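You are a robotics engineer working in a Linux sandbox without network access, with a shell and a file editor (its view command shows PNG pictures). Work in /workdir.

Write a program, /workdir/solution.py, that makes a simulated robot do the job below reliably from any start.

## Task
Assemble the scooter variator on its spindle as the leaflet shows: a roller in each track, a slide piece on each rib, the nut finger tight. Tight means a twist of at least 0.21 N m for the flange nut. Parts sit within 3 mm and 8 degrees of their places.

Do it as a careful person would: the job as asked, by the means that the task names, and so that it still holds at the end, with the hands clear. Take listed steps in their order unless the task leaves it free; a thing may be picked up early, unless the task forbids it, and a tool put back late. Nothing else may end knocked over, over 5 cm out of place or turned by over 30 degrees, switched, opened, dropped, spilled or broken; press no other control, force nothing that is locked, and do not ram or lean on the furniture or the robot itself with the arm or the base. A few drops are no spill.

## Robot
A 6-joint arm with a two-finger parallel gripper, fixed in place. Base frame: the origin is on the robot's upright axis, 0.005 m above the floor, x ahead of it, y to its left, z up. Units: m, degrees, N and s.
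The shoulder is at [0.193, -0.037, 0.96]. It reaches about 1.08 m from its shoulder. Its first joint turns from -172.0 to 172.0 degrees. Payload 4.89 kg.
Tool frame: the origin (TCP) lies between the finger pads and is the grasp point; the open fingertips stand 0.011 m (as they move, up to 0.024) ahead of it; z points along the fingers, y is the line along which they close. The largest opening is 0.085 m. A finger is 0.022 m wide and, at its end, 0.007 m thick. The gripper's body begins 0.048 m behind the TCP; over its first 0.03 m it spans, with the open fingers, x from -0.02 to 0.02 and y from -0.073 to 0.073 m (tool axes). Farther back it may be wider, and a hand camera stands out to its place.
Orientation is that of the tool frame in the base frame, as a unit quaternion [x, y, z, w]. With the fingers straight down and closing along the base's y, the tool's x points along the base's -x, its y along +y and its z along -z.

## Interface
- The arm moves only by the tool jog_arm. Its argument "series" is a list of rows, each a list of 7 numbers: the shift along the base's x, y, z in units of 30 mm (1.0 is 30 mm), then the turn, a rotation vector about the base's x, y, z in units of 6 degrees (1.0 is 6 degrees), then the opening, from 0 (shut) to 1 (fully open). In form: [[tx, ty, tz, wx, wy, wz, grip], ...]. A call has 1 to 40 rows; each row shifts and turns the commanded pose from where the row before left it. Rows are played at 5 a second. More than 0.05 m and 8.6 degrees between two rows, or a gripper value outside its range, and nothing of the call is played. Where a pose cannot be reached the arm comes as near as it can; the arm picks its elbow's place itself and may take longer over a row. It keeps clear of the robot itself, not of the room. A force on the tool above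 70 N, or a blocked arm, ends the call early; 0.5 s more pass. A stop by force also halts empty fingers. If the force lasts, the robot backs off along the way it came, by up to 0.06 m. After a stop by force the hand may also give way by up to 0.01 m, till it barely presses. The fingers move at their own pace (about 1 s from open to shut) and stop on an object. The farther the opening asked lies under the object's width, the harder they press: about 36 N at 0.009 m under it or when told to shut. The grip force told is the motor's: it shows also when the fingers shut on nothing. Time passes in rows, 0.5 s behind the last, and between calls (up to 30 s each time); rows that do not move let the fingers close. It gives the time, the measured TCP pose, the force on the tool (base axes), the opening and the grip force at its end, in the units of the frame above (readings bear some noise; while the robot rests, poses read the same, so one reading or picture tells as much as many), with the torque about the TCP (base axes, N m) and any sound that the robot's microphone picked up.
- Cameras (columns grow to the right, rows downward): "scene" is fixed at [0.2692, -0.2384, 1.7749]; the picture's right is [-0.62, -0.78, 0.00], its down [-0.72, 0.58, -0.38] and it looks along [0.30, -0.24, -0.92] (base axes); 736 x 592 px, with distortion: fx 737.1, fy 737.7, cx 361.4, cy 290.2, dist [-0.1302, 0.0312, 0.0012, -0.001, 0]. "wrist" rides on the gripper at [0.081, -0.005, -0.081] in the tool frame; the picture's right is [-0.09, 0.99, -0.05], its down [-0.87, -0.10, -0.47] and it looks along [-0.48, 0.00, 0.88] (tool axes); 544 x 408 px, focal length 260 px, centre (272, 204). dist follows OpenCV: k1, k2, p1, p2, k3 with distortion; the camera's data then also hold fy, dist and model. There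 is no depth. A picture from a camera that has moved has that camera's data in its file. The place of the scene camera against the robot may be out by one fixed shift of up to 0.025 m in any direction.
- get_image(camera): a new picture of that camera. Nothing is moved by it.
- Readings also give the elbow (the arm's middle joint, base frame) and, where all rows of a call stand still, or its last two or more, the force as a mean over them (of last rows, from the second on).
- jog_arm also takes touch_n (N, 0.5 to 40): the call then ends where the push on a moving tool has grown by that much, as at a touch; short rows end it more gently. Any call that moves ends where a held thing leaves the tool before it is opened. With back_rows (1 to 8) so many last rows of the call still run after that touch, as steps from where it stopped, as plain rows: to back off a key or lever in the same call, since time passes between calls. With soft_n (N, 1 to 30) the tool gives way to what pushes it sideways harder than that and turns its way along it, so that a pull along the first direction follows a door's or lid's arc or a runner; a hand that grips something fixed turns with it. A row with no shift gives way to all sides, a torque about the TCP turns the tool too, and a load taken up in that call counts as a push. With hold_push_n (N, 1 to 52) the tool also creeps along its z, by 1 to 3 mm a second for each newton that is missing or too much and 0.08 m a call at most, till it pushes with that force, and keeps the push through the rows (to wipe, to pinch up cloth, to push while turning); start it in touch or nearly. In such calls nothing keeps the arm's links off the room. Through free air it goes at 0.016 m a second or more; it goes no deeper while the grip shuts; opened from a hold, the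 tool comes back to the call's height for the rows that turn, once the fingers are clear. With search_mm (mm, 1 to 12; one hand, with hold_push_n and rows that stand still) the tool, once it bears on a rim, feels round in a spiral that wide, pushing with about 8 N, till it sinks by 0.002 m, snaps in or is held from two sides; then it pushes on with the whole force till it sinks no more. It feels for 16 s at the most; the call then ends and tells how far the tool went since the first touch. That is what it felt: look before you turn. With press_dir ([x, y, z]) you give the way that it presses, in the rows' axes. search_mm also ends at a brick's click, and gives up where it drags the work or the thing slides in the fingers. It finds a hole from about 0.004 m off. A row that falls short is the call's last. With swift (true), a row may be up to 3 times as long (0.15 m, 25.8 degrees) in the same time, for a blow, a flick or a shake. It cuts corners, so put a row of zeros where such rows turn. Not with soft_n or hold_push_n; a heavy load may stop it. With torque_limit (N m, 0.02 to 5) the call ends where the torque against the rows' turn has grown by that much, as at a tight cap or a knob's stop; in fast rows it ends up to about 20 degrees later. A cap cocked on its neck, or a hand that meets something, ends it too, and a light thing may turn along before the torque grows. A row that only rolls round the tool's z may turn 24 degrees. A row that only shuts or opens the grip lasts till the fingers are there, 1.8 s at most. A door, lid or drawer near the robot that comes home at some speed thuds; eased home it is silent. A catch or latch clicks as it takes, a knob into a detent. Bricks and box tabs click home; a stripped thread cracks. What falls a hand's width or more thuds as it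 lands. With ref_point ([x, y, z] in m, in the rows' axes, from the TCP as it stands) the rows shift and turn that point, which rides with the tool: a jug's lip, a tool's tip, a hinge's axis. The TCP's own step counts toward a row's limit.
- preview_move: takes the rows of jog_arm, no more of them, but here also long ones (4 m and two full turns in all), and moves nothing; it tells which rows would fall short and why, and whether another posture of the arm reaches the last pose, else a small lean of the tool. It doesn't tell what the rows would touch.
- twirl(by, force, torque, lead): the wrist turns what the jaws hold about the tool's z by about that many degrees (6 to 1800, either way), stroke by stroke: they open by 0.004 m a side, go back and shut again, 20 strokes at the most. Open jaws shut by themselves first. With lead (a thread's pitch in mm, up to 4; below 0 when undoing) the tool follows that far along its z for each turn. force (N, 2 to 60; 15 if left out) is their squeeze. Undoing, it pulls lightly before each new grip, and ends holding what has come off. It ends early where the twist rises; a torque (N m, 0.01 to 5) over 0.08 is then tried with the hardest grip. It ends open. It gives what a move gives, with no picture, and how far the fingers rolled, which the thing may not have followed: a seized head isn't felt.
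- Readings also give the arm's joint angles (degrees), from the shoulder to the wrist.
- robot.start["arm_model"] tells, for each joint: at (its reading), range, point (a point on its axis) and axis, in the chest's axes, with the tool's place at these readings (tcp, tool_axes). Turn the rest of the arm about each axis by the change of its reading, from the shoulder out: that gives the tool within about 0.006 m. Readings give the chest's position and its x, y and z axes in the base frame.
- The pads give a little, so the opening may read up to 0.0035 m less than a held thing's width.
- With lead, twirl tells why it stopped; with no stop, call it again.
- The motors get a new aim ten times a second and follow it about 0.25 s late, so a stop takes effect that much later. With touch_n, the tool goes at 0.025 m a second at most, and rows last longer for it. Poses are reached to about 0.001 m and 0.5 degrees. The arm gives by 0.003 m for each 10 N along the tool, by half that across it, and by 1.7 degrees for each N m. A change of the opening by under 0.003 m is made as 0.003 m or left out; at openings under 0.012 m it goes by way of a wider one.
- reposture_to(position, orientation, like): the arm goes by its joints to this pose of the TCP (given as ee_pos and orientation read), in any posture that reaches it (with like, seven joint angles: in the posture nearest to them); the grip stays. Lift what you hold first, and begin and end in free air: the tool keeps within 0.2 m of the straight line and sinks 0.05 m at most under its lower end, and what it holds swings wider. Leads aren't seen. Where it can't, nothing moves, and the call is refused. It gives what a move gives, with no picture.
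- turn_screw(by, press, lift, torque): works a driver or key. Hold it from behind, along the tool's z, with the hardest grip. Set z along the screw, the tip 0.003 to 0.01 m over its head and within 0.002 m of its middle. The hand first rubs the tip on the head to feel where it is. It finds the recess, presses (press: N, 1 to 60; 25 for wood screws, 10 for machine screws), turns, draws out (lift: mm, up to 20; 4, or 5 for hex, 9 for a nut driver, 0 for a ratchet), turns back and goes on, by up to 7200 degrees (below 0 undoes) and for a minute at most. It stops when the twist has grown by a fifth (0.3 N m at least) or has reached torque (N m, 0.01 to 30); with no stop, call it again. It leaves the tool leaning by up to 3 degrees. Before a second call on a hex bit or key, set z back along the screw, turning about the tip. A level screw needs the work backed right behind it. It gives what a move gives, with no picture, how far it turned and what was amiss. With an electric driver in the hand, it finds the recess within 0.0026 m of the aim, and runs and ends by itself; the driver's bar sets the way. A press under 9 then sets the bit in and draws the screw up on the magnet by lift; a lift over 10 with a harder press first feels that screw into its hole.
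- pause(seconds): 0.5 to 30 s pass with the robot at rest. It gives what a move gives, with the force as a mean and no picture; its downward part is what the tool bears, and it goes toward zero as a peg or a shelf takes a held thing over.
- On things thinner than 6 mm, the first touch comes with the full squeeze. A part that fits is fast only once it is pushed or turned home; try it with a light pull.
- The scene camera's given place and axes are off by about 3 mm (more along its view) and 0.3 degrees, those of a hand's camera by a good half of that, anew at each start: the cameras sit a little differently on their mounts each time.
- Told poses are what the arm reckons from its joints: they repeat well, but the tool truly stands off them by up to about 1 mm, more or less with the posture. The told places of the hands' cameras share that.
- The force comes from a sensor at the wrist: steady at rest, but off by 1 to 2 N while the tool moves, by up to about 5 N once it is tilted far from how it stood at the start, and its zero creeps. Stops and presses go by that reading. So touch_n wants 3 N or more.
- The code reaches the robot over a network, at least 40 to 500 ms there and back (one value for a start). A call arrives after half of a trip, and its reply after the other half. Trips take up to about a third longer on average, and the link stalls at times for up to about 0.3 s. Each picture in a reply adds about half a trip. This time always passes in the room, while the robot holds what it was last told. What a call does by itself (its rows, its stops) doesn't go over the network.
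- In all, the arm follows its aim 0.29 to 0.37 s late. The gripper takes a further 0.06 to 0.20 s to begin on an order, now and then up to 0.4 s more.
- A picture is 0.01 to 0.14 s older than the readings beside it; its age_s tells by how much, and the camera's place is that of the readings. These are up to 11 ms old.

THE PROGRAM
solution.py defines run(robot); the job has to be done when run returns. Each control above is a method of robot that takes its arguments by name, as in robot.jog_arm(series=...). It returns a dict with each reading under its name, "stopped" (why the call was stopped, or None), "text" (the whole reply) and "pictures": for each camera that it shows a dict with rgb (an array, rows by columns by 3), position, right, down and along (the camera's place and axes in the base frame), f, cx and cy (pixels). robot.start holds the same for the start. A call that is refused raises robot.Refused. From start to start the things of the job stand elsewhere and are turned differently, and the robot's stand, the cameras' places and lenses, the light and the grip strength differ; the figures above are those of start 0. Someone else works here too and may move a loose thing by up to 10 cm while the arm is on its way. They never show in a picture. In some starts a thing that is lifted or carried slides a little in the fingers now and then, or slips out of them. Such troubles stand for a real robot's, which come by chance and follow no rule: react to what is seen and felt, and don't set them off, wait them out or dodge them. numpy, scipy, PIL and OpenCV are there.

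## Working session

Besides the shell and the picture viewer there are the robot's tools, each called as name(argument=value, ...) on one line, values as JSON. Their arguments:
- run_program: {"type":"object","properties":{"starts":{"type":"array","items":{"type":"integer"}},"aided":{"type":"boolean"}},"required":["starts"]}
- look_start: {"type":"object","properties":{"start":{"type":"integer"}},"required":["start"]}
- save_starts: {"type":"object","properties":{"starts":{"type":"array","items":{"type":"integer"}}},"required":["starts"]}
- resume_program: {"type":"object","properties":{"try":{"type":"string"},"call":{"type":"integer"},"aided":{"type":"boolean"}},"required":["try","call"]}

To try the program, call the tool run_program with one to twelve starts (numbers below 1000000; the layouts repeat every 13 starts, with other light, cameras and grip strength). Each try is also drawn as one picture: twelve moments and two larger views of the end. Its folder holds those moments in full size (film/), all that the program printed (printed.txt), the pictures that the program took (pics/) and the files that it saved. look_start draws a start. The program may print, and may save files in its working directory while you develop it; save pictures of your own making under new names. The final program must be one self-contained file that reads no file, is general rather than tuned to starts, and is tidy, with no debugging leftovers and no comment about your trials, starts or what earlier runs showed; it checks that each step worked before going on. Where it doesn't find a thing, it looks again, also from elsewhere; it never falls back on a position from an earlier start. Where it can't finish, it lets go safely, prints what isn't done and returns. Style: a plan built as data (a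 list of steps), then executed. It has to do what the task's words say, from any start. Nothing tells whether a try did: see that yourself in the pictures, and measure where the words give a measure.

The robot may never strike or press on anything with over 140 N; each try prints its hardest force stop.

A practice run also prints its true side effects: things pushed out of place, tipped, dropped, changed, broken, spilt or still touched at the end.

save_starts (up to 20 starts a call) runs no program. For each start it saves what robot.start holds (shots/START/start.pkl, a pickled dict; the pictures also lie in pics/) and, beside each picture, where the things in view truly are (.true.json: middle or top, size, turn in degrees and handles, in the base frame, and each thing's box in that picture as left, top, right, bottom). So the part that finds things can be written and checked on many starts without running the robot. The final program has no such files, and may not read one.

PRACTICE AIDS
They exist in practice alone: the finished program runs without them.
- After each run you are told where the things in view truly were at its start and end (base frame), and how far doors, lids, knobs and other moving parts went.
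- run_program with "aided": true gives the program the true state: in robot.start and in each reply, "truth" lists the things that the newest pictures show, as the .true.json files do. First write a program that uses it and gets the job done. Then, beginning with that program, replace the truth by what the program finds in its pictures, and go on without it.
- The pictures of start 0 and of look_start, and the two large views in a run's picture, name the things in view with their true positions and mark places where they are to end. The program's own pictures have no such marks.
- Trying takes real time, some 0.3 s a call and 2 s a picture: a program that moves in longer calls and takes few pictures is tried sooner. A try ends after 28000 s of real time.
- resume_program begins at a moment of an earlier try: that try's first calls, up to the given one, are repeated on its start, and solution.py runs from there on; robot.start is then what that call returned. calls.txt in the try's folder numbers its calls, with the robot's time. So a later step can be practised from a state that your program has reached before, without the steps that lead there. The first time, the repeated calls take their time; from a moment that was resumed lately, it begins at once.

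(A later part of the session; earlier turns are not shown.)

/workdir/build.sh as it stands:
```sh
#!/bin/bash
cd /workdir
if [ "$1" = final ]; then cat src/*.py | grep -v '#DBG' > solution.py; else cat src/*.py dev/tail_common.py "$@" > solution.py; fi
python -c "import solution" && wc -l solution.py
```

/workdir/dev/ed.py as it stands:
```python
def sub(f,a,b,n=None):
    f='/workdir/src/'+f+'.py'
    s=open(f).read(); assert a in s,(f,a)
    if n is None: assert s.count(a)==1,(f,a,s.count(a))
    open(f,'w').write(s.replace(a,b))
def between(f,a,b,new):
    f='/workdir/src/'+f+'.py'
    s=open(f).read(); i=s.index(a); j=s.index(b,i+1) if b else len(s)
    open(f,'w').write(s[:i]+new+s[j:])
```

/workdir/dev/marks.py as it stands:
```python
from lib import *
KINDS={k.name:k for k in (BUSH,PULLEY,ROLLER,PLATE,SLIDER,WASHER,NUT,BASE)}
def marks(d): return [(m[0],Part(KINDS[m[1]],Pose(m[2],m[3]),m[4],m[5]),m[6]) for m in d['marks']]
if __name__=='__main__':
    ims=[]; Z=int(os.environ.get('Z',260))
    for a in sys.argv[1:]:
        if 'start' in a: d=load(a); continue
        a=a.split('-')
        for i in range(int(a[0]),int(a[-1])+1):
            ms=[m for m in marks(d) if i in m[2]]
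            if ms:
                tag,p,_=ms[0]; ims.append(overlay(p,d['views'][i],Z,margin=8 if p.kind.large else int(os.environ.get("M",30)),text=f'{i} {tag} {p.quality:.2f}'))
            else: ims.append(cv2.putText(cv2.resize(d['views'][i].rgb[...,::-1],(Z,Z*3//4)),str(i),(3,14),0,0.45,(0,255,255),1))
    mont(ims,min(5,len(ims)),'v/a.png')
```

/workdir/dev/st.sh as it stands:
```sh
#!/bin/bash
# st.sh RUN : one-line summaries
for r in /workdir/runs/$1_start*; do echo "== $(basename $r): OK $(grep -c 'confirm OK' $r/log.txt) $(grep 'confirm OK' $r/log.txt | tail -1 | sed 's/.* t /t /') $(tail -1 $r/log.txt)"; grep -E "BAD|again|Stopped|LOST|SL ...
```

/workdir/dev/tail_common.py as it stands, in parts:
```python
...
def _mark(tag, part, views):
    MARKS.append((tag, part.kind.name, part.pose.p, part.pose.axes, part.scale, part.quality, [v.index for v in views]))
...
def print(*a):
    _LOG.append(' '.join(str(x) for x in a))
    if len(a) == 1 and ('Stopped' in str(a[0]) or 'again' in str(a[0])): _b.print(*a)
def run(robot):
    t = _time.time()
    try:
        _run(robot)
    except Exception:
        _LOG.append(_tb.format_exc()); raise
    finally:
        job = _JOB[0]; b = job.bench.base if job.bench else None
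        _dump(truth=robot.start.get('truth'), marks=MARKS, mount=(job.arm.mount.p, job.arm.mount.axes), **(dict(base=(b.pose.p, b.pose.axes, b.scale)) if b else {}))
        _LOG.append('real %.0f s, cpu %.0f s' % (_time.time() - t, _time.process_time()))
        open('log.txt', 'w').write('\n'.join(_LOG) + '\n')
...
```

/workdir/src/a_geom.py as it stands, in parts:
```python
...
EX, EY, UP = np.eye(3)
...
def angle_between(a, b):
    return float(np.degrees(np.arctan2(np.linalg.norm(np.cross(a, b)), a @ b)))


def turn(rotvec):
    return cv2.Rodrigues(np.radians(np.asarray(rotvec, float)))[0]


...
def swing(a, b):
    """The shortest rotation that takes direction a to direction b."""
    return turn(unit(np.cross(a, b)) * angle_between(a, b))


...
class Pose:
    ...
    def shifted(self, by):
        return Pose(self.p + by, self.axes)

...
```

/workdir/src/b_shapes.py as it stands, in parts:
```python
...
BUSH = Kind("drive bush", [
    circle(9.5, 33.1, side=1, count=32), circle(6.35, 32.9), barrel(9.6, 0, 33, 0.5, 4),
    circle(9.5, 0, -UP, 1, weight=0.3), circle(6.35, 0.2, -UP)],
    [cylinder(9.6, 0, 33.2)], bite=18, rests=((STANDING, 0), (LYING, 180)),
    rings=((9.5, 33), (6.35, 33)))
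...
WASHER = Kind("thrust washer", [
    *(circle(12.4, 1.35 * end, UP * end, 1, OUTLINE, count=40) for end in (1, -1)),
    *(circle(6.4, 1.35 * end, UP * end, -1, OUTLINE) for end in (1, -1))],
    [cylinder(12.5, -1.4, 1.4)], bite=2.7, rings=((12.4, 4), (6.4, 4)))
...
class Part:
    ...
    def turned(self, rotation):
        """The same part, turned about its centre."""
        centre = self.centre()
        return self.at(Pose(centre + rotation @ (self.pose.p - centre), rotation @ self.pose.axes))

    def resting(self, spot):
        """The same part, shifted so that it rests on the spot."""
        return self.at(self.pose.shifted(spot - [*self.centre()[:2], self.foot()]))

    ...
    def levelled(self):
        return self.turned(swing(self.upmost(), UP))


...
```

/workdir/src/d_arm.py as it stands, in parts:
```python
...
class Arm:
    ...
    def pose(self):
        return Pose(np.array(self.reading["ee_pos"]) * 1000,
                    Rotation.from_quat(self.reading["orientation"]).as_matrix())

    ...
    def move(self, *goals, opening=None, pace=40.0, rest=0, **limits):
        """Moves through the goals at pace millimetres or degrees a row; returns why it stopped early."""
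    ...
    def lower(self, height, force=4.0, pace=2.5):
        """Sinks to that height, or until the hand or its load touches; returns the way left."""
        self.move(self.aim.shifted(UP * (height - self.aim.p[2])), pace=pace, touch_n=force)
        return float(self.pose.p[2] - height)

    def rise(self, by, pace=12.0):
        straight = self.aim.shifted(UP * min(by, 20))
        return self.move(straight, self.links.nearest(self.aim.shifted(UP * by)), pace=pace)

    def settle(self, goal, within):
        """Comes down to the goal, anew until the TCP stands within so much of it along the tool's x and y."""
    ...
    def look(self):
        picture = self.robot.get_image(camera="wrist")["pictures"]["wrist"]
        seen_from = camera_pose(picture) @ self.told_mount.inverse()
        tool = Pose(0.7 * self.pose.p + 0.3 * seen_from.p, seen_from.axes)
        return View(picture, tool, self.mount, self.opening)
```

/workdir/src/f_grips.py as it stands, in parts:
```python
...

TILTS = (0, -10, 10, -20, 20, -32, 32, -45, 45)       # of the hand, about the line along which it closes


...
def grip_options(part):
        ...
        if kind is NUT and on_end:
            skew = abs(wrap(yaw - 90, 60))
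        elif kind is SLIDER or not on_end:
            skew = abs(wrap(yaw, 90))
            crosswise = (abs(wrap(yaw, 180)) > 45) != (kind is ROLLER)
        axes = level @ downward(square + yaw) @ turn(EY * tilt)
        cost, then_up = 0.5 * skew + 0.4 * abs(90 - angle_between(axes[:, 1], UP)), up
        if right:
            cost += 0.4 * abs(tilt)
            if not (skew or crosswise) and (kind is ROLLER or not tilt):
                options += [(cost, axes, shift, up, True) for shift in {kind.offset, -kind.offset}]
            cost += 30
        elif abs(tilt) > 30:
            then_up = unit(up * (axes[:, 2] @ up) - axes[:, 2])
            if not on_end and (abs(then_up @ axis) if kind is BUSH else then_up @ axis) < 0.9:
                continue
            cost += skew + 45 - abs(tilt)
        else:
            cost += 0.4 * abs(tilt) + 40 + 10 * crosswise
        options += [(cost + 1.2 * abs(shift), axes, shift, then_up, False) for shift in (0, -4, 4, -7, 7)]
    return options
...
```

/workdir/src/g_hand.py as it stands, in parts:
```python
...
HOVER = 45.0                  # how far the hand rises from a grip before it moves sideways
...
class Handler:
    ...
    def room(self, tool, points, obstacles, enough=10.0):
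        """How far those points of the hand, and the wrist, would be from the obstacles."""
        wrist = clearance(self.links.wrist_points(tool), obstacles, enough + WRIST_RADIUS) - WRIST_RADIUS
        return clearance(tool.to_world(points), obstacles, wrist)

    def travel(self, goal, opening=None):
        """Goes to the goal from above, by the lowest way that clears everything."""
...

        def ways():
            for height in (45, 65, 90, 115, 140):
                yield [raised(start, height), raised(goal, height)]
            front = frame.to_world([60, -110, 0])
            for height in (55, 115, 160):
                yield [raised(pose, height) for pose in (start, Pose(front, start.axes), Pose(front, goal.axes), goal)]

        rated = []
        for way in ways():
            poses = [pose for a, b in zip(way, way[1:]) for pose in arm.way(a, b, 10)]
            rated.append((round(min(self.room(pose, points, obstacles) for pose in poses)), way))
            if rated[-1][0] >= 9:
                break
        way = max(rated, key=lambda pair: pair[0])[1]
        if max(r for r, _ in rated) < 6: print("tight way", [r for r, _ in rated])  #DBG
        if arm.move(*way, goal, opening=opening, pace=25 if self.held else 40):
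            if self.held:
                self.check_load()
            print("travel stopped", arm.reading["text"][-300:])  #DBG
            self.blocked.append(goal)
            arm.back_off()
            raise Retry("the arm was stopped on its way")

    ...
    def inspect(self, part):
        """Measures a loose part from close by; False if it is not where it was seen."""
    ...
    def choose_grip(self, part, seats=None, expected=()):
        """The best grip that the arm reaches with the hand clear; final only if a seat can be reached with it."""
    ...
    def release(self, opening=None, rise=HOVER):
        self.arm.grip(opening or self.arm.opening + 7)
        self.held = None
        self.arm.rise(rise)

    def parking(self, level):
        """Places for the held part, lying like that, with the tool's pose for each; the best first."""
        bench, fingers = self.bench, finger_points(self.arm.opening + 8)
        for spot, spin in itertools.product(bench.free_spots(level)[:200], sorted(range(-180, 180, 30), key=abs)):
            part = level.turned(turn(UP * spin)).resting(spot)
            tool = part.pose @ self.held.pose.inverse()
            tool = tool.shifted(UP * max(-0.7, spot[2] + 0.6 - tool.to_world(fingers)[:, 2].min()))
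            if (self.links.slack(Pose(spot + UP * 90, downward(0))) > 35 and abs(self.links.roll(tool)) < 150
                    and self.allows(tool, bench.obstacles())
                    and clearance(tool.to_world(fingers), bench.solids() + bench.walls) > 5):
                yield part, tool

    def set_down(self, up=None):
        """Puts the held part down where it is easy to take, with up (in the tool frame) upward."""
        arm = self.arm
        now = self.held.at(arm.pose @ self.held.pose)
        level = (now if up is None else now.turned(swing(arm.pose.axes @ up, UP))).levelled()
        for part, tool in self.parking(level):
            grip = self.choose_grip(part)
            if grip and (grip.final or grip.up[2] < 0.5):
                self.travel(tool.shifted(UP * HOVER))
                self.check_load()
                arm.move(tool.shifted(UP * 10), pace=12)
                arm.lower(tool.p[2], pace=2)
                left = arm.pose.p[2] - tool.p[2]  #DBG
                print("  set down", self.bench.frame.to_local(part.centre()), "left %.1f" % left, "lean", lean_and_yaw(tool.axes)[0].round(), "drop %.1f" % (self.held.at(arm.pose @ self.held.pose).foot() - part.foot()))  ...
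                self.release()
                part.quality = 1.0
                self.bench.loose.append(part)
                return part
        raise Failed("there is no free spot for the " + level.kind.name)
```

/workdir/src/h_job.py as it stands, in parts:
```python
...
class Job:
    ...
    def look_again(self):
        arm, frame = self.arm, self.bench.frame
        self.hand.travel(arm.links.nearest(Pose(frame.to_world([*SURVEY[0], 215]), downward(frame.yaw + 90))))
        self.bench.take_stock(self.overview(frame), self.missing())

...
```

run_program(starts=[2,4,5,8,9,12], aided=true)

```text
start 2: the program ran to its end; ended at 453 s after 250 calls; force stops 0; side effects: none; picture: runs/014_start2/film.png
truly, at the start (base frame, m): steel drive bush middle [0.663, 0.124, 0.75], turned 86.0 degrees; sliding pulley middle [0.778, 0.23, 0.752], turned -98.0 degrees; green roller middle [0.625, -0.231, 0.741], turned -143.0 degrees; green roller middle [0.642, 0.048, 0.741], turned -15.0 degrees; green roller middle [0.68, -0.232, 0.741], turned 162.0 degrees; green roller middle [0.873, 0.18, 0.742], turned -7.0 degrees; green roller middle [0.771, -0.173, 0.751], turned -173.0 degrees; green roller middle [0.922, 0.081, 0.741], turned 170.0 degrees; gold ramp plate middle [0.899, 0.18, 0.74], turned -94.0 degrees; white slide piece middle [0.953, 0.17, 0.741], turned -68.0 degrees; white slide piece middle [0.775, 0.096, 0.747], turned -124.0 degrees; white slide piece middle [0.779, -0.095, 0.751], turned -69.0 degrees; black thrust washer middle [0.72, -0.155, 0.746], turned -93.0 degrees; flange nut middle [0.7, 0.259, 0.739], turned 42.0 degrees
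truly, at the end (base frame, m): steel drive bush middle [0.81, 0.043, 0.789], turned 79.0 degrees; sliding pulley middle [0.81, 0.043, 0.792], turned -104.0 degrees; green roller middle [0.815, 0.064, 0.792], turned -104.0 degrees; green roller middle [0.805, 0.021, 0.792], turned 76.0 degrees; green roller middle [0.794, 0.058, 0.792], turned -46.0 degrees; green roller middle [0.81, 0.167, 0.739], turned -68.0 degrees; green roller middle [0.826, 0.027, 0.792], turned 133.0 degrees; green roller middle [0.789, 0.037, 0.792], turned 16.0 degrees; gold ramp plate middle [0.899, 0.181, 0.74], turned -94.0 degrees; white slide piece middle [0.953, 0.17, 0.741], turned -68.0 degrees; white slide piece middle [0.726, 0.143, 0.741], turned -123.0 degrees; white slide piece middle [0.779, -0.095, 0.751], turned -69.0 degrees; black thrust washer middle [0.72, -0.155, 0.746], turned -93.0 degrees; flange nut middle [0.7, 0.259, 0.739], turned 42.0 degrees; scooter variator leaflet middle [1.037, -0.067, 0.864], turned -107.0 degrees
roller 4 into a track: the fingers closed on nothing; trying again
Stopped: there is no free spot for the roller

start 4: the program ran to its end; ended at 455 s after 263 calls; force stops 0; side effects: none; picture: runs/014_start4/film.png
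truly, at the start (base frame, m): steel drive bush middle [0.62, 0.097, 0.758], turned 99.0 degrees; sliding pulley middle [0.633, 0.399, 0.761], turned -140.0 degrees; green roller middle [0.725, 0.079, 0.759], turned 56.0 degrees; green roller middle [0.77, 0.164, 0.759], turned 6.0 degrees; green roller middle [0.925, 0.155, 0.749], turned -106.0 degrees; green roller middle [0.865, -0.005, 0.747], turned 53.0 degrees; green roller middle [0.619, 0.181, 0.749], turned -61.0 degrees; green roller middle [0.833, 0.33, 0.755], turned -138.0 degrees; gold ramp plate middle [0.88, 0.398, 0.748], turned -92.0 degrees; white slide piece middle [0.686, 0.208, 0.749], turned -70.0 degrees; white slide piece middle [0.85, 0.269, 0.755], turned -34.0 degrees; white slide piece middle [0.696, 0.244, 0.749], turned 109.0 degrees; black thrust washer middle [0.751, 0.037, 0.754], turned -99.0 degrees; flange nut middle [0.686, 0.305, 0.747], turned -3.0 degrees
truly, at the end (base frame, m): steel drive bush middle [0.796, 0.269, 0.798], turned 113.0 degrees; sliding pulley middle [0.796, 0.268, 0.801], turned 144.0 degrees; green roller middle [0.814, 0.255, 0.8], turned -33.0 degrees; green roller middle [0.776, 0.259, 0.801], turned -156.0 degrees; green roller middle [0.777, 0.282, 0.801], turned -36.0 degrees; green roller middle [0.907, 0.068, 0.747], turned 53.0 degrees; green roller middle [0.798, 0.291, 0.801], turned 84.0 degrees; green roller middle [0.793, 0.247, 0.801], turned -95.0 degrees; gold ramp plate middle [0.88, 0.398, 0.748], turned -92.0 degrees; white slide piece middle [0.686, 0.208, 0.749], turned -70.0 degrees; white slide piece middle [0.916, 0.214, 0.749], turned -63.0 degrees; white slide piece middle [0.696, 0.244, 0.749], turned 109.0 degrees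; black thrust washer middle [0.751, 0.037, 0.754], turned -99.0 degrees; flange nut middle [0.686, 0.305, 0.747], turned -3.0 degrees; scooter variator leaflet middle [1.065, 0.205, 0.864], turned -94.0 degrees
Stopped: there is no free spot for the roller

start 5: the program ran to its end; ended at 881 s after 472 calls; force stops 0; side effects: none; picture: runs/014_start5/film.png
truly, at the start (base frame, m): steel drive bush middle [0.72, 0.281, 0.751], turned -45.0 degrees; sliding pulley middle [0.784, 0.385, 0.753], turned -64.0 degrees; green roller middle [0.848, 0.114, 0.742], turned 0.0 degrees; green roller middle [0.804, 0.148, 0.742], turned 11.0 degrees; green roller middle [0.945, -0.092, 0.742], turned 176.0 degrees; green roller middle [0.942, 0.216, 0.747], turned 133.0 degrees; green roller middle [0.976, -0.026, 0.742], turned 4.0 degrees; green roller middle [0.825, 0.027, 0.752], turned 23.0 degrees; gold ramp plate middle [0.959, 0.374, 0.741], turned -95.0 degrees; white slide piece middle [0.794, 0.196, 0.742], turned 25.0 degrees; white slide piece middle [0.716, 0.192, 0.742], turned -86.0 degrees; white slide piece middle [0.811, 0.07, 0.752], turned 38.0 degrees; black thrust washer middle [0.875, 0.041, 0.747], turned -117.0 degrees; flange nut middle [0.855, 0.3, 0.74], turned 28.0 degrees
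truly, at the end (base frame, m): sliding pulley middle [0.888, 0.202, 0.792], turned -95.0 degrees; gold ramp plate middle [0.888, 0.202, 0.813], turned -94.0 degrees; white slide piece middle [0.908, 0.232, 0.81], turned 55.0 degrees; white slide piece middle [0.851, 0.205, 0.81], turned 175.0 degrees; white slide piece middle [0.904, 0.169, 0.81], turned -66.0 degrees; black thrust washer middle [0.888, 0.202, 0.821], turned -102.0 degrees; flange nut middle [0.888, 0.202, 0.828], turned -160.0 degrees; scooter variator leaflet middle [1.153, 0.121, 0.862], turned -87.0 degrees
ramp plate over the ribs: the part slipped out of the fingers; trying again

start 8: the program ran to its end; ended at 1228 s after 640 calls; force stops 0; side effects: none; picture: runs/014_start8/film.png
truly, at the start (base frame, m): steel drive bush middle [0.315, 0.598, 0.752], turned -74.0 degrees; sliding pulley middle [0.123, 0.493, 0.754], turned 177.0 degrees; green roller middle [0.212, 0.553, 0.743], turned -59.0 degrees; green roller middle [0.128, 0.768, 0.743], turned 38.0 degrees; green roller middle [0.247, 0.579, 0.743], turned -94.0 degrees; green roller middle [0.406, 0.875, 0.743], turned 148.0 degrees; green roller middle [0.329, 0.794, 0.753], turned -76.0 degrees; green roller middle [0.259, 0.627, 0.743], turned 5.0 degrees; gold ramp plate middle [-0.007, 0.565, 0.742], turned 37.0 degrees; white slide piece middle [0.129, 0.594, 0.749], turned -21.0 degrees; white slide piece middle [0.072, 0.708, 0.743], turned 178.0 degrees; white slide piece middle [0.31, 0.919, 0.743], turned -80.0 degrees; black thrust washer middle [0.268, 0.732, 0.749], turned 40.0 degrees; flange nut middle [0.452, 0.829, 0.742], turned 164.0 degrees
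truly, at the end (base frame, m): sliding pulley middle [0.153, 0.642, 0.792], turned 170.0 degrees; gold ramp plate middle [0.153, 0.643, 0.812], turned 50.0 degrees; white slide piece middle [0.119, 0.63, 0.81], turned -160.0 degrees; white slide piece middle [0.159, 0.678, 0.81], turned 80.0 degrees; white slide piece middle [0.181, 0.619, 0.81], turned -40.0 degrees; black thrust washer middle [0.167, 0.471, 0.737], turned 108.0 degrees; flange nut middle [0.153, 0.643, 0.825], turned 164.0 degrees; scooter variator leaflet middle [-0.013, 0.854, 0.862], turned 63.0 degrees
ramp plate over the ribs: the part slipped out of the fingers; trying again
thrust washer onto the spindle: the fingers closed on nothing; trying again
flange nut on and finger tight: the part does not sit in its seat; trying again
Stopped: the flange nut lies where the fingers cannot take it

start 9: the program ran to its end; ended at 1102 s after 493 calls; force stops 0; side effects: none; picture: runs/014_start9/film.png
truly, at the start (base frame, m): steel drive bush middle [0.54, -0.319, 0.767], turned 90.0 degrees; sliding pulley middle [0.542, -0.225, 0.769], turned 127.0 degrees; green roller middle [0.67, -0.376, 0.763], turned -167.0 degrees; green roller middle [0.648, -0.206, 0.76], turned 48.0 degrees; green roller middle [0.533, -0.554, 0.767], turned -126.0 degrees; green roller middle [0.494, -0.452, 0.757], turned 57.0 degrees; green roller middle [0.714, -0.419, 0.757], turned 136.0 degrees; green roller middle [0.411, -0.436, 0.758], turned 2.0 degrees; gold ramp plate middle [0.688, -0.221, 0.757], turned -91.0 degrees; white slide piece middle [0.448, -0.5, 0.758], turned 62.0 degrees; white slide piece middle [0.491, -0.43, 0.756], turned 46.0 degrees; white slide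 piece middle [0.482, -0.358, 0.758], turned 75.0 degrees; black thrust washer middle [0.571, -0.613, 0.763], turned -73.0 degrees; flange nut middle [0.495, -0.399, 0.756], turned -112.0 degrees
truly, at the end (base frame, m): steel drive bush middle [0.611, -0.409, 0.806], turned 4.0 degrees; sliding pulley middle [0.611, -0.409, 0.808], turned 62.0 degrees; green roller middle [0.589, -0.41, 0.808], turned -178.0 degrees; green roller middle [0.599, -0.39, 0.809], turned 122.0 degrees; green roller middle [0.623, -0.428, 0.808], turned -58.0 degrees; green roller middle [0.601, -0.428, 0.808], turned -118.0 degrees; green roller middle [0.622, -0.389, 0.808], turned -118.0 degrees; green roller middle [0.633, -0.408, 0.808], turned 2.0 degrees; gold ramp plate middle [0.644, -0.259, 0.757], turned -91.0 degrees; white slide piece middle [0.448, -0.5, 0.758], turned 62.0 degrees; white slide piece middle [0.491, -0.43, 0.756], turned 46.0 degrees; white slide piece middle [0.482, -0.358, 0.758], turned 75.0 degrees; black thrust washer middle [0.571, -0.613, 0.763], turned -73.0 degrees; flange nut middle [0.495, -0.399, 0.756], turned -112.0 degrees; scooter variator leaflet middle [0.863, -0.442, 0.879], turned -90.0 degrees
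ramp plate over the ribs: the part did not go down the spindle; trying again
ramp plate over the ribs: the part did not go down the spindle; trying again
ramp plate over the ribs: the part did not go down the spindle; trying again
ramp plate over the ribs: the part did not go down the spindle; trying again
ramp plate over the ribs: the part did not go down the spindle; trying again
ramp plate over the ribs: the part did not go down the spindle; trying again
ramp plate over the ribs: the part did not go down the spindle; trying again
ramp plate over the ribs: the part did not go down the spindle; trying again
Stopped: 8 attempts came to nothing

start 12: the program ran to its end; ended at 1155 s after 630 calls; force stops 0; side effects: none; picture: runs/014_start12/film.png
truly, at the start (base frame, m): steel drive bush middle [0.762, -0.033, 0.766], turned -61.0 degrees; sliding pulley middle [0.705, 0.481, 0.768], turned 100.0 degrees; green roller middle [0.909, 0.014, 0.756], turned -167.0 degrees; green roller middle [0.636, 0.026, 0.756], turned 21.0 degrees; green roller middle [0.877, 0.226, 0.756], turned 108.0 degrees; green roller middle [0.883, 0.544, 0.756], turned 49.0 degrees; green roller middle [0.857, 0.266, 0.767], turned 119.0 degrees; green roller middle [0.804, 0.271, 0.762], turned -89.0 degrees; gold ramp plate middle [0.809, 0.434, 0.755], turned -103.0 degrees; white slide piece middle [0.83, 0.221, 0.767], turned 60.0 degrees; white slide piece middle [0.628, 0.356, 0.757], turned 115.0 degrees; white slide piece middle [0.629, 0.112, 0.757], turned -73.0 degrees; black thrust washer middle [0.827, 0.179, 0.763], turned -62.0 degrees; flange nut middle [0.709, 0.296, 0.755], turned -163.0 degrees
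truly, at the end (base frame, m): sliding pulley middle [0.805, 0.323, 0.807], turned 28.0 degrees; gold ramp plate middle [0.805, 0.323, 0.829], turned -93.0 degrees; white slide piece middle [0.822, 0.289, 0.826], turned -62.0 degrees; white slide piece middle [0.767, 0.324, 0.826], turned 177.0 degrees; white slide piece middle [0.825, 0.355, 0.826], turned 57.0 degrees; black thrust washer middle [0.806, 0.323, 0.837], turned -56.0 degrees; flange nut middle [0.805, 0.323, 0.845], turned -146.0 degrees; scooter variator leaflet middle [1.076, 0.281, 0.877], turned -105.0 degrees
thrust washer onto the spindle: the fingers closed on nothing; trying again
thrust washer onto the spindle: the fingers closed on nothing; trying again
thrust washer onto the spindle: the fingers closed on nothing; trying again
thrust washer onto the spindle: the fingers closed on nothing; trying again
thrust washer onto the spindle: the fingers closed on nothing; trying again
thrust washer onto the spindle: the fingers closed on nothing; trying again
```

```bash
cd /workdir && N=16 W=170 dev/st.sh 014; grep -h -B3 "confirm.*roller" runs/014_start*/log.txt | grep bears | awk '{printf "%s ", $3}'; echo; grep -h "confirm.*roller" runs/014_start*/log.txt | awk '{print $2}' | sort | uniq -c
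```

```text
== 014_start12: OK 14 t 1151.4 real 775 s, cpu 76 s
  in hand 55 [-0.57  0.01  2.08] [ 0.   -0.71  0.34] q 0.18 0.76 px 1.6 open 12.8 SLID
  in hand 82 [-0.02  0.02  2.18] [-0.   -2.08 -0.21] q 0.13 0.77 px 2.5 open 9.6 SLID
  not level 0.64
thrust washer onto the spindle: the fingers closed on nothing; trying again
  not level 0.84
thrust washer onto the spindle: the fingers closed on nothing; trying again
  not level 0.81
   STOP stopped in row 1: the held thing left the tool; the commanded pose is now the measured one 742.3
thrust washer onto the spindle: the fingers closed on nothing; trying again
  not level 0.81
thrust washer onto the spindle: the fingers closed on nothing; trying again
  not level 0.81
thrust washer onto the spindle: the fingers closed on nothing; trying again
  not level 0.82
thrust washer onto the spindle: the fingers closed on nothing; trying again
  not level 0.82
== 014_start2: OK 7 t 398.5 real 299 s, cpu 47 s
  set down [ -75.   -105.      8.27] left 0.9 lean [-0.  0.  0.] drop 0.2
roller 4 into a track: the fingers closed on nothing; trying again
Stopped: there is no free spot for the roller
  set down [-120.    -30.      6.41] left 0.6 lean [-24. -37.   0.] drop 1.3
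== 014_start4: OK 7 t 420.6 real 327 s, cpu 53 s
  set down [ 45.   120.     8.36] left -0.6 lean [9. 5. 0.] drop -1.4
   NOTE the tool went since the first touch [-0.0017, -0.001, -0.0227] 185.3
   STOP stopped in row 3: it sank and bears again, or is held from two sides; the commanded pose is now the measured o 185.3
  search [-0.97 -1.33  1.09] stopped in row 3: it sank and bears again, or is held from two sides; the commanded pose is now the measured one
Stopped: there is no free spot for the roller
  set down [195.   120.     6.48] left 0.5 lean [-45.  -1.   0.] drop -0.2
== 014_start5: OK 14 t 877.4 real 635 s, cpu 57 s
  set down [ -45.   -105.      7.46] left 1.1 lean [ 0. -0.  0.] drop 0.4
   STOP stopped in row 5: the held thing left the tool; the commanded pose is now the measured one 417.7
LOST None 421.0 [ -58.14 -142.35   73.94]
ramp plate over the ribs: the part slipped out of the fingers; trying again
  set down [ -60.   -135.      6.57] left 0.5 lean [  3. -20.   0.] drop -0.3
  not level 0.63
   STOP stopped in row 6: the torque grew by the amount asked; the commanded pose is now the measured one 869.4
  proof stopped in row 6: the torque grew by the amount asked; the commanded pose is now the measured one -0.04 [-0.19, -0.24, -0.02] turned -0.6 open 18.1
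== 014_start8: OK 13 t 830.8 real 904 s, cpu 89 s
  set down [-105.     15.      7.92] left 1.0 lean [-0.  0.  0.] drop 0.3
  set down [195.   120.     7.37] left 1.3 lean [ 8. -5.  0.] drop 0.6
  set down [120.   120.     6.48] left 0.8 lean [-8.  6.  0.] drop -0.0
   STOP stopped in row 5: the held thing left the tool; the commanded pose is now the measured one 480.5
LOST stopped in row 5: the held thing left the tool; the commanded pose is now the measured one 480.5 [120.45 116.83  70.36]
ramp plate over the ribs: the part slipped out of the fingers; trying again
  in hand 83 [ 0.07 -0.03  6.73] [ 0.    0.22 -0.1 ] q 0.08 0.74 px 8.1 open 23.4 SLID
  set down [195.   120.     7.92] left 1.3 lean [10.  2.  0.] drop 0.6
  in hand 109 [-0.18  0.01  2.39] [ 0.   2.6 -0. ] q 0.12 0.54 px 2.6 open 9.1 SLID
  not level 0.58
thrust washer onto the spindle: the fingers closed on nothing; trying again
  not level 0.61
   NOTE the tool went since the first touch [0.0023, 0.0025, -0.0002] 812.9
  search [ 2.2   2.89 11.45] None
   NOTE the tool went since the first touch [0.004, -0.0035, -0.0087] 822.0
   STOP stopped in row 3: it sank and bears again, or is held from two sides; the commanded pose is now the measured o 822.0
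== 014_start9: OK 8 t 410.9 real 1159 s, cpu 50 s
  confirm BAD e bush [14, 15] q 0.55 [ 1.01 -0.34 -0.44] lean 0.8 r 1.2 z 37.6 t 103.2
  in hand 45 [-1.06  0.07  3.5 ] [-0.   -0.3   0.64] q 0.39 0.75 px 1.7 open 12.8 SLID
  confirm BAD roller [46, 47] q 0.54 [1.13 0.65 0.23] lean 1.0 r 21.2 z 56.7 t 313.9
tight way [-22, -24, -24, -24, -24, -4, -4, -4]
tight way [-3, 1, 3, 3, 3, -6, 3, 3]
   NOTE the tool went since the first touch [-0.0007, -0.0002, 0.0002] 458.8
   STOP stopped in row 3: it sank and bears again, or is held from two sides; the commanded pose is now the measured o 458.8
  search [-0.49 -0.23  4.88] stopped in row 3: it sank and bears again, or is held from two sides; the commanded pose is now the measured one
   NOTE the tool went since the first touch [-0.0002, 0.0007, 0.0] 478.2
  search [-0.89  0.57  4.78] None
   NOTE the tool went since the first touch [-0.0001, 0.0004, 0.0] 497.5
  search [-0.99  0.77  4.78] None
   NOTE the tool went since the first touch [0.0012, -0.0005, -0.0001] 509.8
   STOP stopped in row 3: it sank and bears again, or is held from two sides; the commanded pose is now the measured o 509.8
  search [ 0.41 -0.03  4.48] stopped in row 3: it sank and bears again, or is held from two sides; the commanded pose is now the measured one
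ramp plate over the ribs: the part did not go down the spindle; trying again
-0.60 -0.41 0.09 0.18 1.98 2.68 -0.43 1.57 0.57 0.17 0.48 0.37 0.44 -0.26 0.84 0.44 0.55 0.02 0.72 1.02 -0.57 0.63 0.73 -0.04 0.56 0.86 0.26 0.16 0.57 0.70 0.70 1.30 1.51 0.90 1.31 
      1 BAD
     34 OK
```

```bash
cd /workdir && for s in 9 5 8; do echo == $s; grep -A${n:-13} -m1 "inspect ramp" runs/014_start$s/log.txt | cut -c1-150; done; echo; grep -A26 -m1 "inspect thrust" runs/014_start8/log.txt | grep -v "NOTE\|STOP\|^     " | cut -c1-150; echo; grep -A3 "inspect thrust" runs/014_start12/log.txt | cut -c1-150 | grep -v "again\|--"
```

```text
== 9
inspect ramp plate [62, 63] q 0.86 moved [-0.08  0.03 -0.08] foot -0.2 lean 0.2 tilt 0
pick ramp plate final True lean [ 0. -0.  0.] roll -15 open 33.0 tips 5.6
tight way [-22, -24, -24, -24, -24, -4, -4, -4]
  left -0.1 width 24.4 view 64 q 0.83 before [ 0.47  0.05 22.04] after [ 0.33  0.18 22.03] dyaw 0.0
tight way [-3, 1, 3, 3, 3, -6, 3, 3]
  in hand 65 [-0.07 -0.04  0.21] [-0.   -0.15 -0.01] q 0.62 0.63 px 0.1 open 24.4 
     pulley [0.84 0.93] -12.1 q 0.29
  over [ 0.01  0.37 27.88] roll 2 lean [-0.18  0.28  0.  ]
  bears, left 4.78 [ 0.39 -0.13  4.78] stopped in row 12: the force o
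   NOTE the tool went since the first touch [-0.0007, -0.0002, 0.0002] 458.8
   STOP stopped in row 3: it sank and bears again, or is held from two sides; the commanded pose is now the measured o 458.8
  search [-0.49 -0.23  4.88] stopped in row 3: it sank and bears again, or is held from two sides; the commanded pose is now the measured one
  in hand 66 [ 0.15  0.01 -0.02] [0.   0.08 0.03] q 0.68 0.69 px 0.2 open 24.4 
  bears, left 4.88 [-0.45  0.3   4.88] stopped in row 3: the force on
== 5
inspect ramp plate [68, 69, 70, 71] q 0.85 moved [-0.06 -0.11  0.12] foot -0.0 lean 0.1 tilt 0
pick ramp plate final False lean [  4. -20.   0.] roll -5 open 32.4 tips 1.7
  left 1.8 width 23.9 view 72 q 0.80 before [ 1.39 -0.49 23.8 ] after [ 0.74  0.12 24.05] dyaw -0.4
   STOP stopped in row 5: the held thing left the tool; the commanded pose is now the measured one 417.7
LOST None 421.0 [ -58.14 -142.35   73.94]
ramp plate over the ribs: the part slipped out of the fingers; trying again
stock [] 6 of 6
inspect ramp plate [79, 80, 81, 82] q 0.86 moved [ 0.12  0.02 -0.07] foot -0.2 lean 0.1 tilt 0
pick ramp plate final False lean [  4. -20.   0.] roll -5 open 32.4 tips 1.5
  left 1.5 width 23.9 view 83 q 0.80 before [ 1.98 -0.28 23.92] after [ 0.96  0.12 24.28] dyaw 0.1
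  set down [ -60.   -135.      6.57] left 0.5 lean [  3. -20.   0.] drop -0.3
inspect ramp plate [84, 85] q 0.86 moved [ 0.6  -1.21 -0.2 ] foot -0.2 lean 0.0 tilt 0
pick ramp plate final True lean [-0. -0.  0.] roll -0 open 32.4 tips 5.3
  left -0.4 width 23.9 view 86 q 0.80 before [-0.23 -0.09 21.93] after [ 0.03  0.09 21.93] dyaw -0.0
== 8
inspect ramp plate [68, 69] q 0.88 moved [-0.17 -0.34  0.29] foot -0.0 lean 0.2 tilt 0
pick ramp plate final False lean [-8.  6.  0.] roll -29 open 32.0 tips 3.3
  left 0.6 width 23.4 view 70 q 0.85 before [-0.69  0.15 22.97] after [-1.07  0.02 22.9 ] dyaw 0.4
  set down [120.   120.     6.48] left 0.8 lean [-8.  6.  0.] drop -0.0
inspect ramp plate [71, 72] q 0.86 moved [ 3.15 -1.55  0.23] foot 0.2 lean 0.1 tilt 0
pick ramp plate final True lean [ 0. -0.  0.] roll 6 open 32.0 tips 5.7
  left -0.5 width 23.4 view 73 q 0.84 before [ 0.04 -0.38 21.9 ] after [ 0.19  0.07 21.92] dyaw -0.1
   STOP stopped in row 5: the held thing left the tool; the commanded pose is now the measured one 480.5
LOST stopped in row 5: the held thing left the tool; the commanded pose is now the measured one 480.5 [120.45 116.83  70.36]
ramp plate over the ribs: the part slipped out of the fingers; trying again
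stock [] 6 of 6
inspect ramp plate [80, 81] q 0.87 moved [ 0.01  0.06 -0.4 ] foot -0.4 lean 0.3 tilt 0
pick ramp plate final True lean [ 0. -0.  0.] roll 5 open 32.0 tips 5.3
  left 0.2 width 23.4 view 82 q 0.85 before [ 0.07  0.21 22.62] after [-0.03  0.02 22.6 ] dyaw 0.0

inspect thrust washer [112, 113] q 0.67 moved [-0.06  0.11  0.46] foot 9.9 lean 10.1 tilt 10
  not level 0.58
pick thrust washer final True lean [ 3. 10.  0.] roll -76 open 32.5 tips 11.2
thrust washer onto the spindle: the fingers closed on nothing; trying again
stock [] 2 of 2
inspect thrust washer [120, 121] q 0.65 moved [ 0.06 -0.18  0.18] foot 10.5 lean 6.3 tilt 6
  not level 0.61
pick thrust washer final True lean [1. 6. 0.] roll -72 open 32.7 tips 11.6
  left 1.0 width 9.5 view 122 q 0.12 before [-0.25  0.45 31.32] after [ 0.25 -0.08 31.37] dyaw -0.1
  in hand 123 [-0.08  0.02  1.93] [-0.    0.39 -0.  ] q 0.03 0.11 px 2.0 open 2.8 
  over [-0.1   0.09 11.45] roll -5 lean [-0.19 -0.47  0.  ]
  bears, left 11.45 [-0.06  0.19 11.45] stopped in row 3: the force on
  search [ 2.2   2.89 11.45] None
  in hand 124 [-0.15 -0.01  4.84] [-0.   -0.16 -0.  ] q 0.07 0.23 px 4.9 open 2.8 
  bears, left 11.45 [ 3.24 -1.31 11.45] stopped in row 2: the force on
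  search [ 6.4  -1.31  2.65] stopped in row 3: it sank and bears again, or is held from two sides; the commanded pose is now the measured one
  in hand 125 [-0.09  0.17  4.23] [ 0.    0.19 -0.  ] q 0.13 0.20 px 4.4 open 2.8 
  bears, left 2.65 [ 0.41 -6.62  2.65] stopped in row 3: the force on
  confirm OK washer [126, 127] q 0.62 [-0.04 -0.02 -0.85] lean 1.1 r 0.2 z 85.1 t 830.8
inspect flange nut [128, 129, 130, 131] q 0.79 moved [-0.04 -0.18  0.37] foot -0.1 lean 0.1 tilt 0

inspect thrust washer [91, 92] q 0.74 moved [-0.34  0.11  0.11] foot 10.4 lean 9.0 tilt 9
  not level 0.64
pick thrust washer final True lean [ 1. -9.  0.] roll 2 open 33.6 tips 11.3
inspect thrust washer [99, 100] q 0.87 moved [-0.23  0.16 -0.11] foot 9.6 lean 2.3 tilt 2
  not level 0.84
pick thrust washer final True lean [1. 2. 0.] roll 1 open 33.4 tips 10.1
inspect thrust washer [107, 108] q 0.85 moved [-0.22  0.07  0.3 ] foot 10.0 lean 2.6 tilt 3
  not level 0.81
pick thrust washer final True lean [-0.  3.  0.] roll -0 open 33.4 tips 10.8
   STOP stopped in row 1: the held thing left the tool; the commanded pose is now the measured one 742.3
inspect thrust washer [115, 116] q 0.84 moved [-0.21  0.02  0.11] foot 9.8 lean 2.3 tilt 2
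  not level 0.81
pick thrust washer final True lean [1. 2. 0.] roll 0 open 33.4 tips 10.4
inspect thrust washer [123, 124] q 0.84 moved [-0.13 -0.08 -0.13] foot 9.5 lean 2.7 tilt 3
  not level 0.81
pick thrust washer final True lean [1. 2. 0.] roll -0 open 33.4 tips 10.2
inspect thrust washer [131, 132] q 0.86 moved [-0.16  0.16  0.01] foot 9.6 lean 2.8 tilt 3
  not level 0.82
pick thrust washer final True lean [1. 2. 0.] roll -1 open 33.4 tips 10.2
inspect thrust washer [139, 140] q 0.87 moved [-0.28  0.    0.04] foot 9.7 lean 2.7 tilt 3
  not level 0.82
pick thrust washer final True lean [-0.  3.  0.] roll 3 open 33.6 tips 10.5
  left 0.3 width 24.4 view 141 q 0.80 before [-0.06  0.56 23.34] after [-0.22  0.18 23.33] dyaw 0.0
```

```bash
cd /workdir && grep -n "pulley" runs/014_start9/log.txt | head -32 | cut -c1-130; M=45 Z=320 python dev/marks.py 014_start8 112 113 120 121 122 014_start12 91 92 99 100 108 116 132 140 141 014_start9 65
```

```text
12:inspect sliding pulley [18, 19] q 0.81 moved [0.12 0.06 0.31] foot 0.4 lean 0.4 tilt 0
13:pick sliding pulley final True lean [0. 0. 0.] roll 1 open 35.2 tips 21.1
18:  confirm OK pulley [22, 23] q 0.77 [-0.2  -0.09  0.15] lean 0.3 r 0.3 z 38.3 t 150.3
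23:     pulley [0.29 0.05] -0.2 q 0.63
25:     pulley [-0.01  0.21] 1.1 q 0.74
31:     pulley [ 0.07 -0.01] 1.1 q 0.68
33:     pulley [-0.4   0.05] 0.9 q 0.73
39:     pulley [-0.41  0.12] 0.9 q 0.76
41:     pulley [-0.37  0.13] -0.6 q 0.72
47:     pulley [-0.13  0.23] -0.6 q 0.64
49:     pulley [-0.09  0.34] 1.8 q 0.68
51:     pulley [-0.1   0.12] 1.8 q 0.68
57:     pulley [-0.02  0.2 ] 1.5 q 0.62
59:     pulley [ 0.09 -0.24] -1.1 q 0.67
65:     pulley [ 0.13 -0.23] -1.4 q 0.70
67:     pulley [-0.01 -0.13] 0.3 q 0.66
75:     pulley [0.84 0.93] -12.1 q 0.29
101:     pulley [0.94 0.84] 10.0 q 0.30
129:     pulley [0.98 0.7 ] 10.0 q 0.31
155:     pulley [0.89 0.79] 9.8 q 0.31
183:     pulley [1.06 0.64] 9.4 q 0.30
210:     pulley [0.85 0.57] 9.1 q 0.32
237:     pulley [1.   0.41] 8.4 q 0.32
262:     pulley [1.07 0.68] 8.3 q 0.32
```

View /workdir/v/a.png

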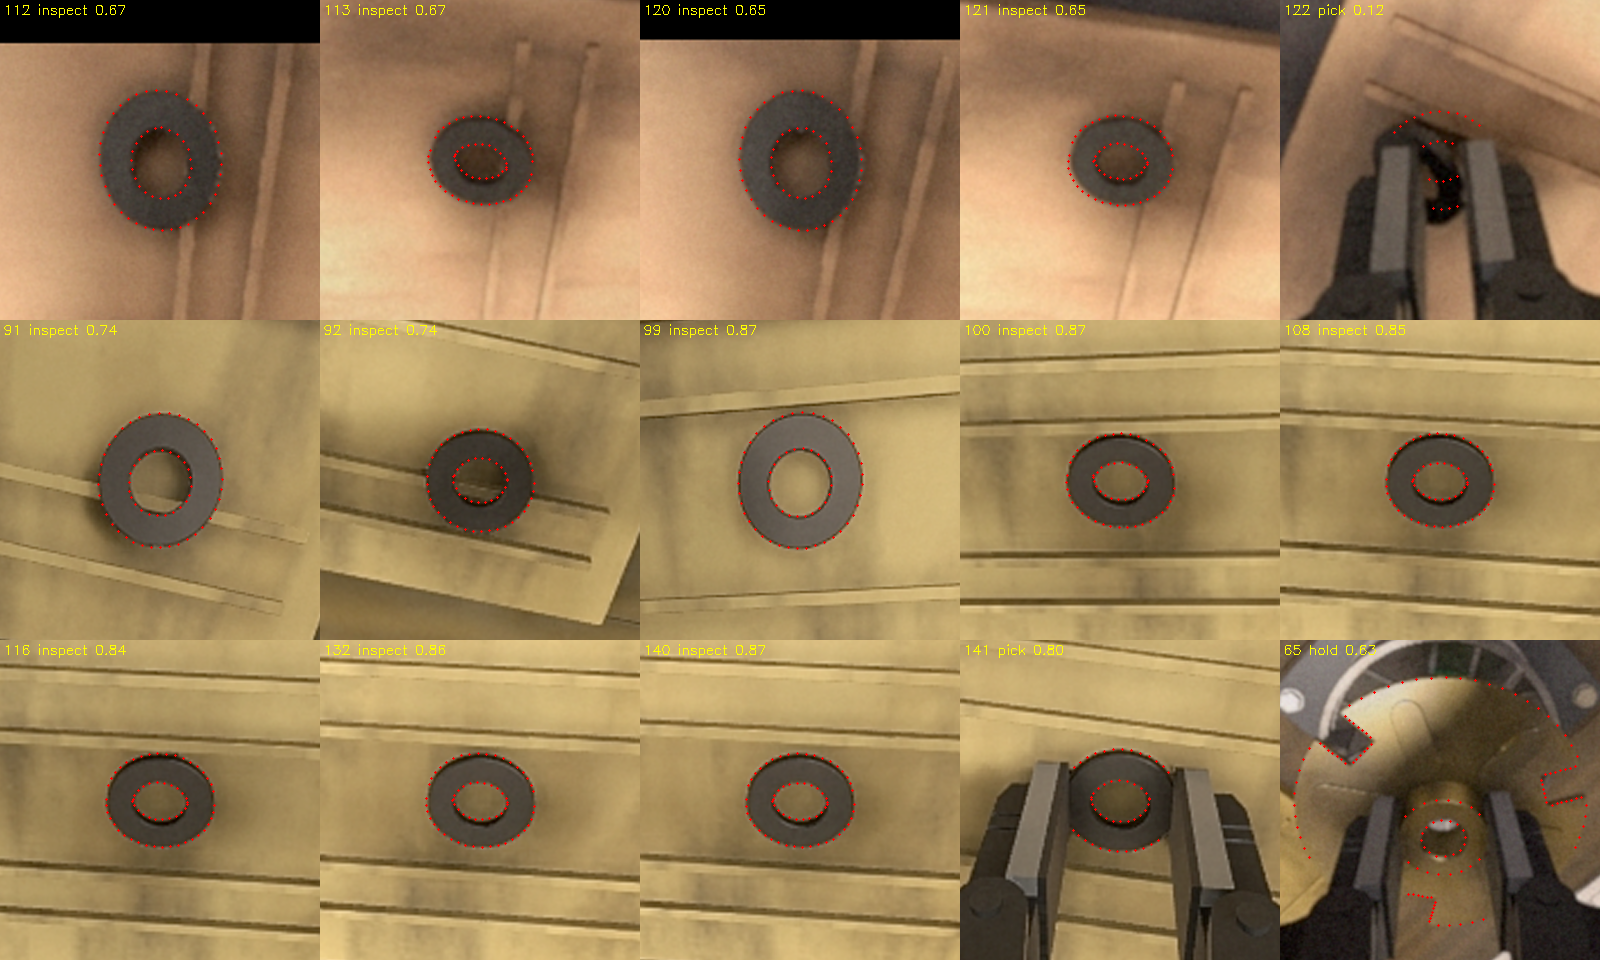

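```bash
cd /workdir/dev && python - <<'E'
from ed import *
between('g_hand','''        rated = []
        for way in ways():''','        if arm.move(*way, goal','''        rated = []
        for way in ways():
            poses = [pose for a, b in zip(way, way[1:]) for pose in arm.way(a, b, 10)]
            rated.append((sum((10 - self.room(pose, points, obstacles)) ** 3 for pose in poses), way))
            if rated[-1][0] < 10:
                break
        way = min(rated, key=lambda pair: pair[0])[1]
        if min(r for r, _ in rated) > 200: print("tight way", [round(r) for r, _ in rated])  #DBG
''')
sub('f_grips','''TILTS = (0, -10, 10, -20, 20, -32, 32, -45, 45)       # of the hand, about the line along which it closes
''','''# Tilts of the hand about the line along which it closes; the camera's side sinks at those below zero.
# Taken at one end of this range and set down at the other, a part tips onto its next face.
TILTS = (-35, -20, -10, 0, 10, 20, 33, 48)
''')
between('f_grips','        elif abs(tilt) > 30:','        else:\n            cost += 0.4','''        elif tilt in (TILTS[0], TILTS[-1]):
            then_up = turn(axes[:, 1] * np.copysign(np.ptp(TILTS), tilt)) @ up
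            if not on_end and (abs(then_up @ axis) if kind is BUSH else then_up @ axis) < 0.9:
                continue
            cost += skew
''')
sub('g_hand','''        level = (now if up is None else now.turned(swing(arm.pose.axes @ up, UP))).levelled()
''','''        level = now.levelled() if up is None else now.turned(swing(arm.pose.axes @ up, UP))
''')
sub('g_hand','                yield part, tool\n','                yield part.levelled().resting(spot), tool\n')
E
cat > tail_washer.py <<'E'
def _after_survey(job):
    arm, hand, bench = job.arm, job.hand, job.bench
    z0 = bench.frame.p[2]; print('board top %.2f' % (bench.fixed[1].pose.p[2] + 10 * bench.fixed[1].scale - z0))
    for h, under in ((None, 3), (0.5, 3), (1.0, 3), (1.6, 3), (2.2, 3), (None, 25), (0.5, 25), (1.0, 25), (1.6, 25), (None, 1.5), (1.0, 1.5), (-1, 3)):
        part = next(p for p in bench.loose if p.kind is WASHER)
        if not hand.inspect(part):
            job.look_again(); continue
        grip = hand.choose_grip(part)
        hand.travel(grip.tool.shifted(UP * HOVER), grip.opening); arm.grip(grip.opening)
        arm.settle(grip.tool.shifted(UP * 6), 0.5)
        arm.move(rest=3); f0 = arm.reading['ft_force'][2]
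        left = arm.lower(grip.tool.p[2] - 5, 3, 1) - 5; f1 = arm.reading['ft_force'][2]
        if h is not None: arm.move(arm.aim.shifted(UP * h), pace=1, rest=2)
        z = arm.pose.p[2] - grip.tool.p[2]; f2 = arm.reading['ft_force'][2]
        w = arm.grip(max(0, 25 * part.scale - under)); f3 = arm.reading['ft_force'][2]; gf = arm.reading['grasp_force']; z3 = arm.pose.p[2] - grip.tool.p[2]
        v = arm.look()
        arm.rise(10); w2 = arm.opening
        print('EXP h', h, 'under', under, 'lean %.0f touch %.1f z %.1f %.1f' % (angle_between(grip.tool.axes[:, 2], -UP), left, z, z3), 'F %.1f %.1f %.1f' % (f1 - f0, f2 - f0, f3 - f0), 'w %.1f %.1f gf %.0f' % (w, w2, gf), v.index)
        _mark('pick', part, [v])
        arm.move(arm.aim.shifted(-UP * 9), pace=5); hand.release(grip.opening)
    raise SystemError('done')
E
cd .. && sed -i 's/        _LOG.append(_tb.format_exc()); raise/        _LOG.append(_tb.format_exc()); _b.print(_tb.format_exc()[-300:])/' dev/tail_common.py && ./build.sh dev/tail_washer.py
```

```text
1916 solution.py
```

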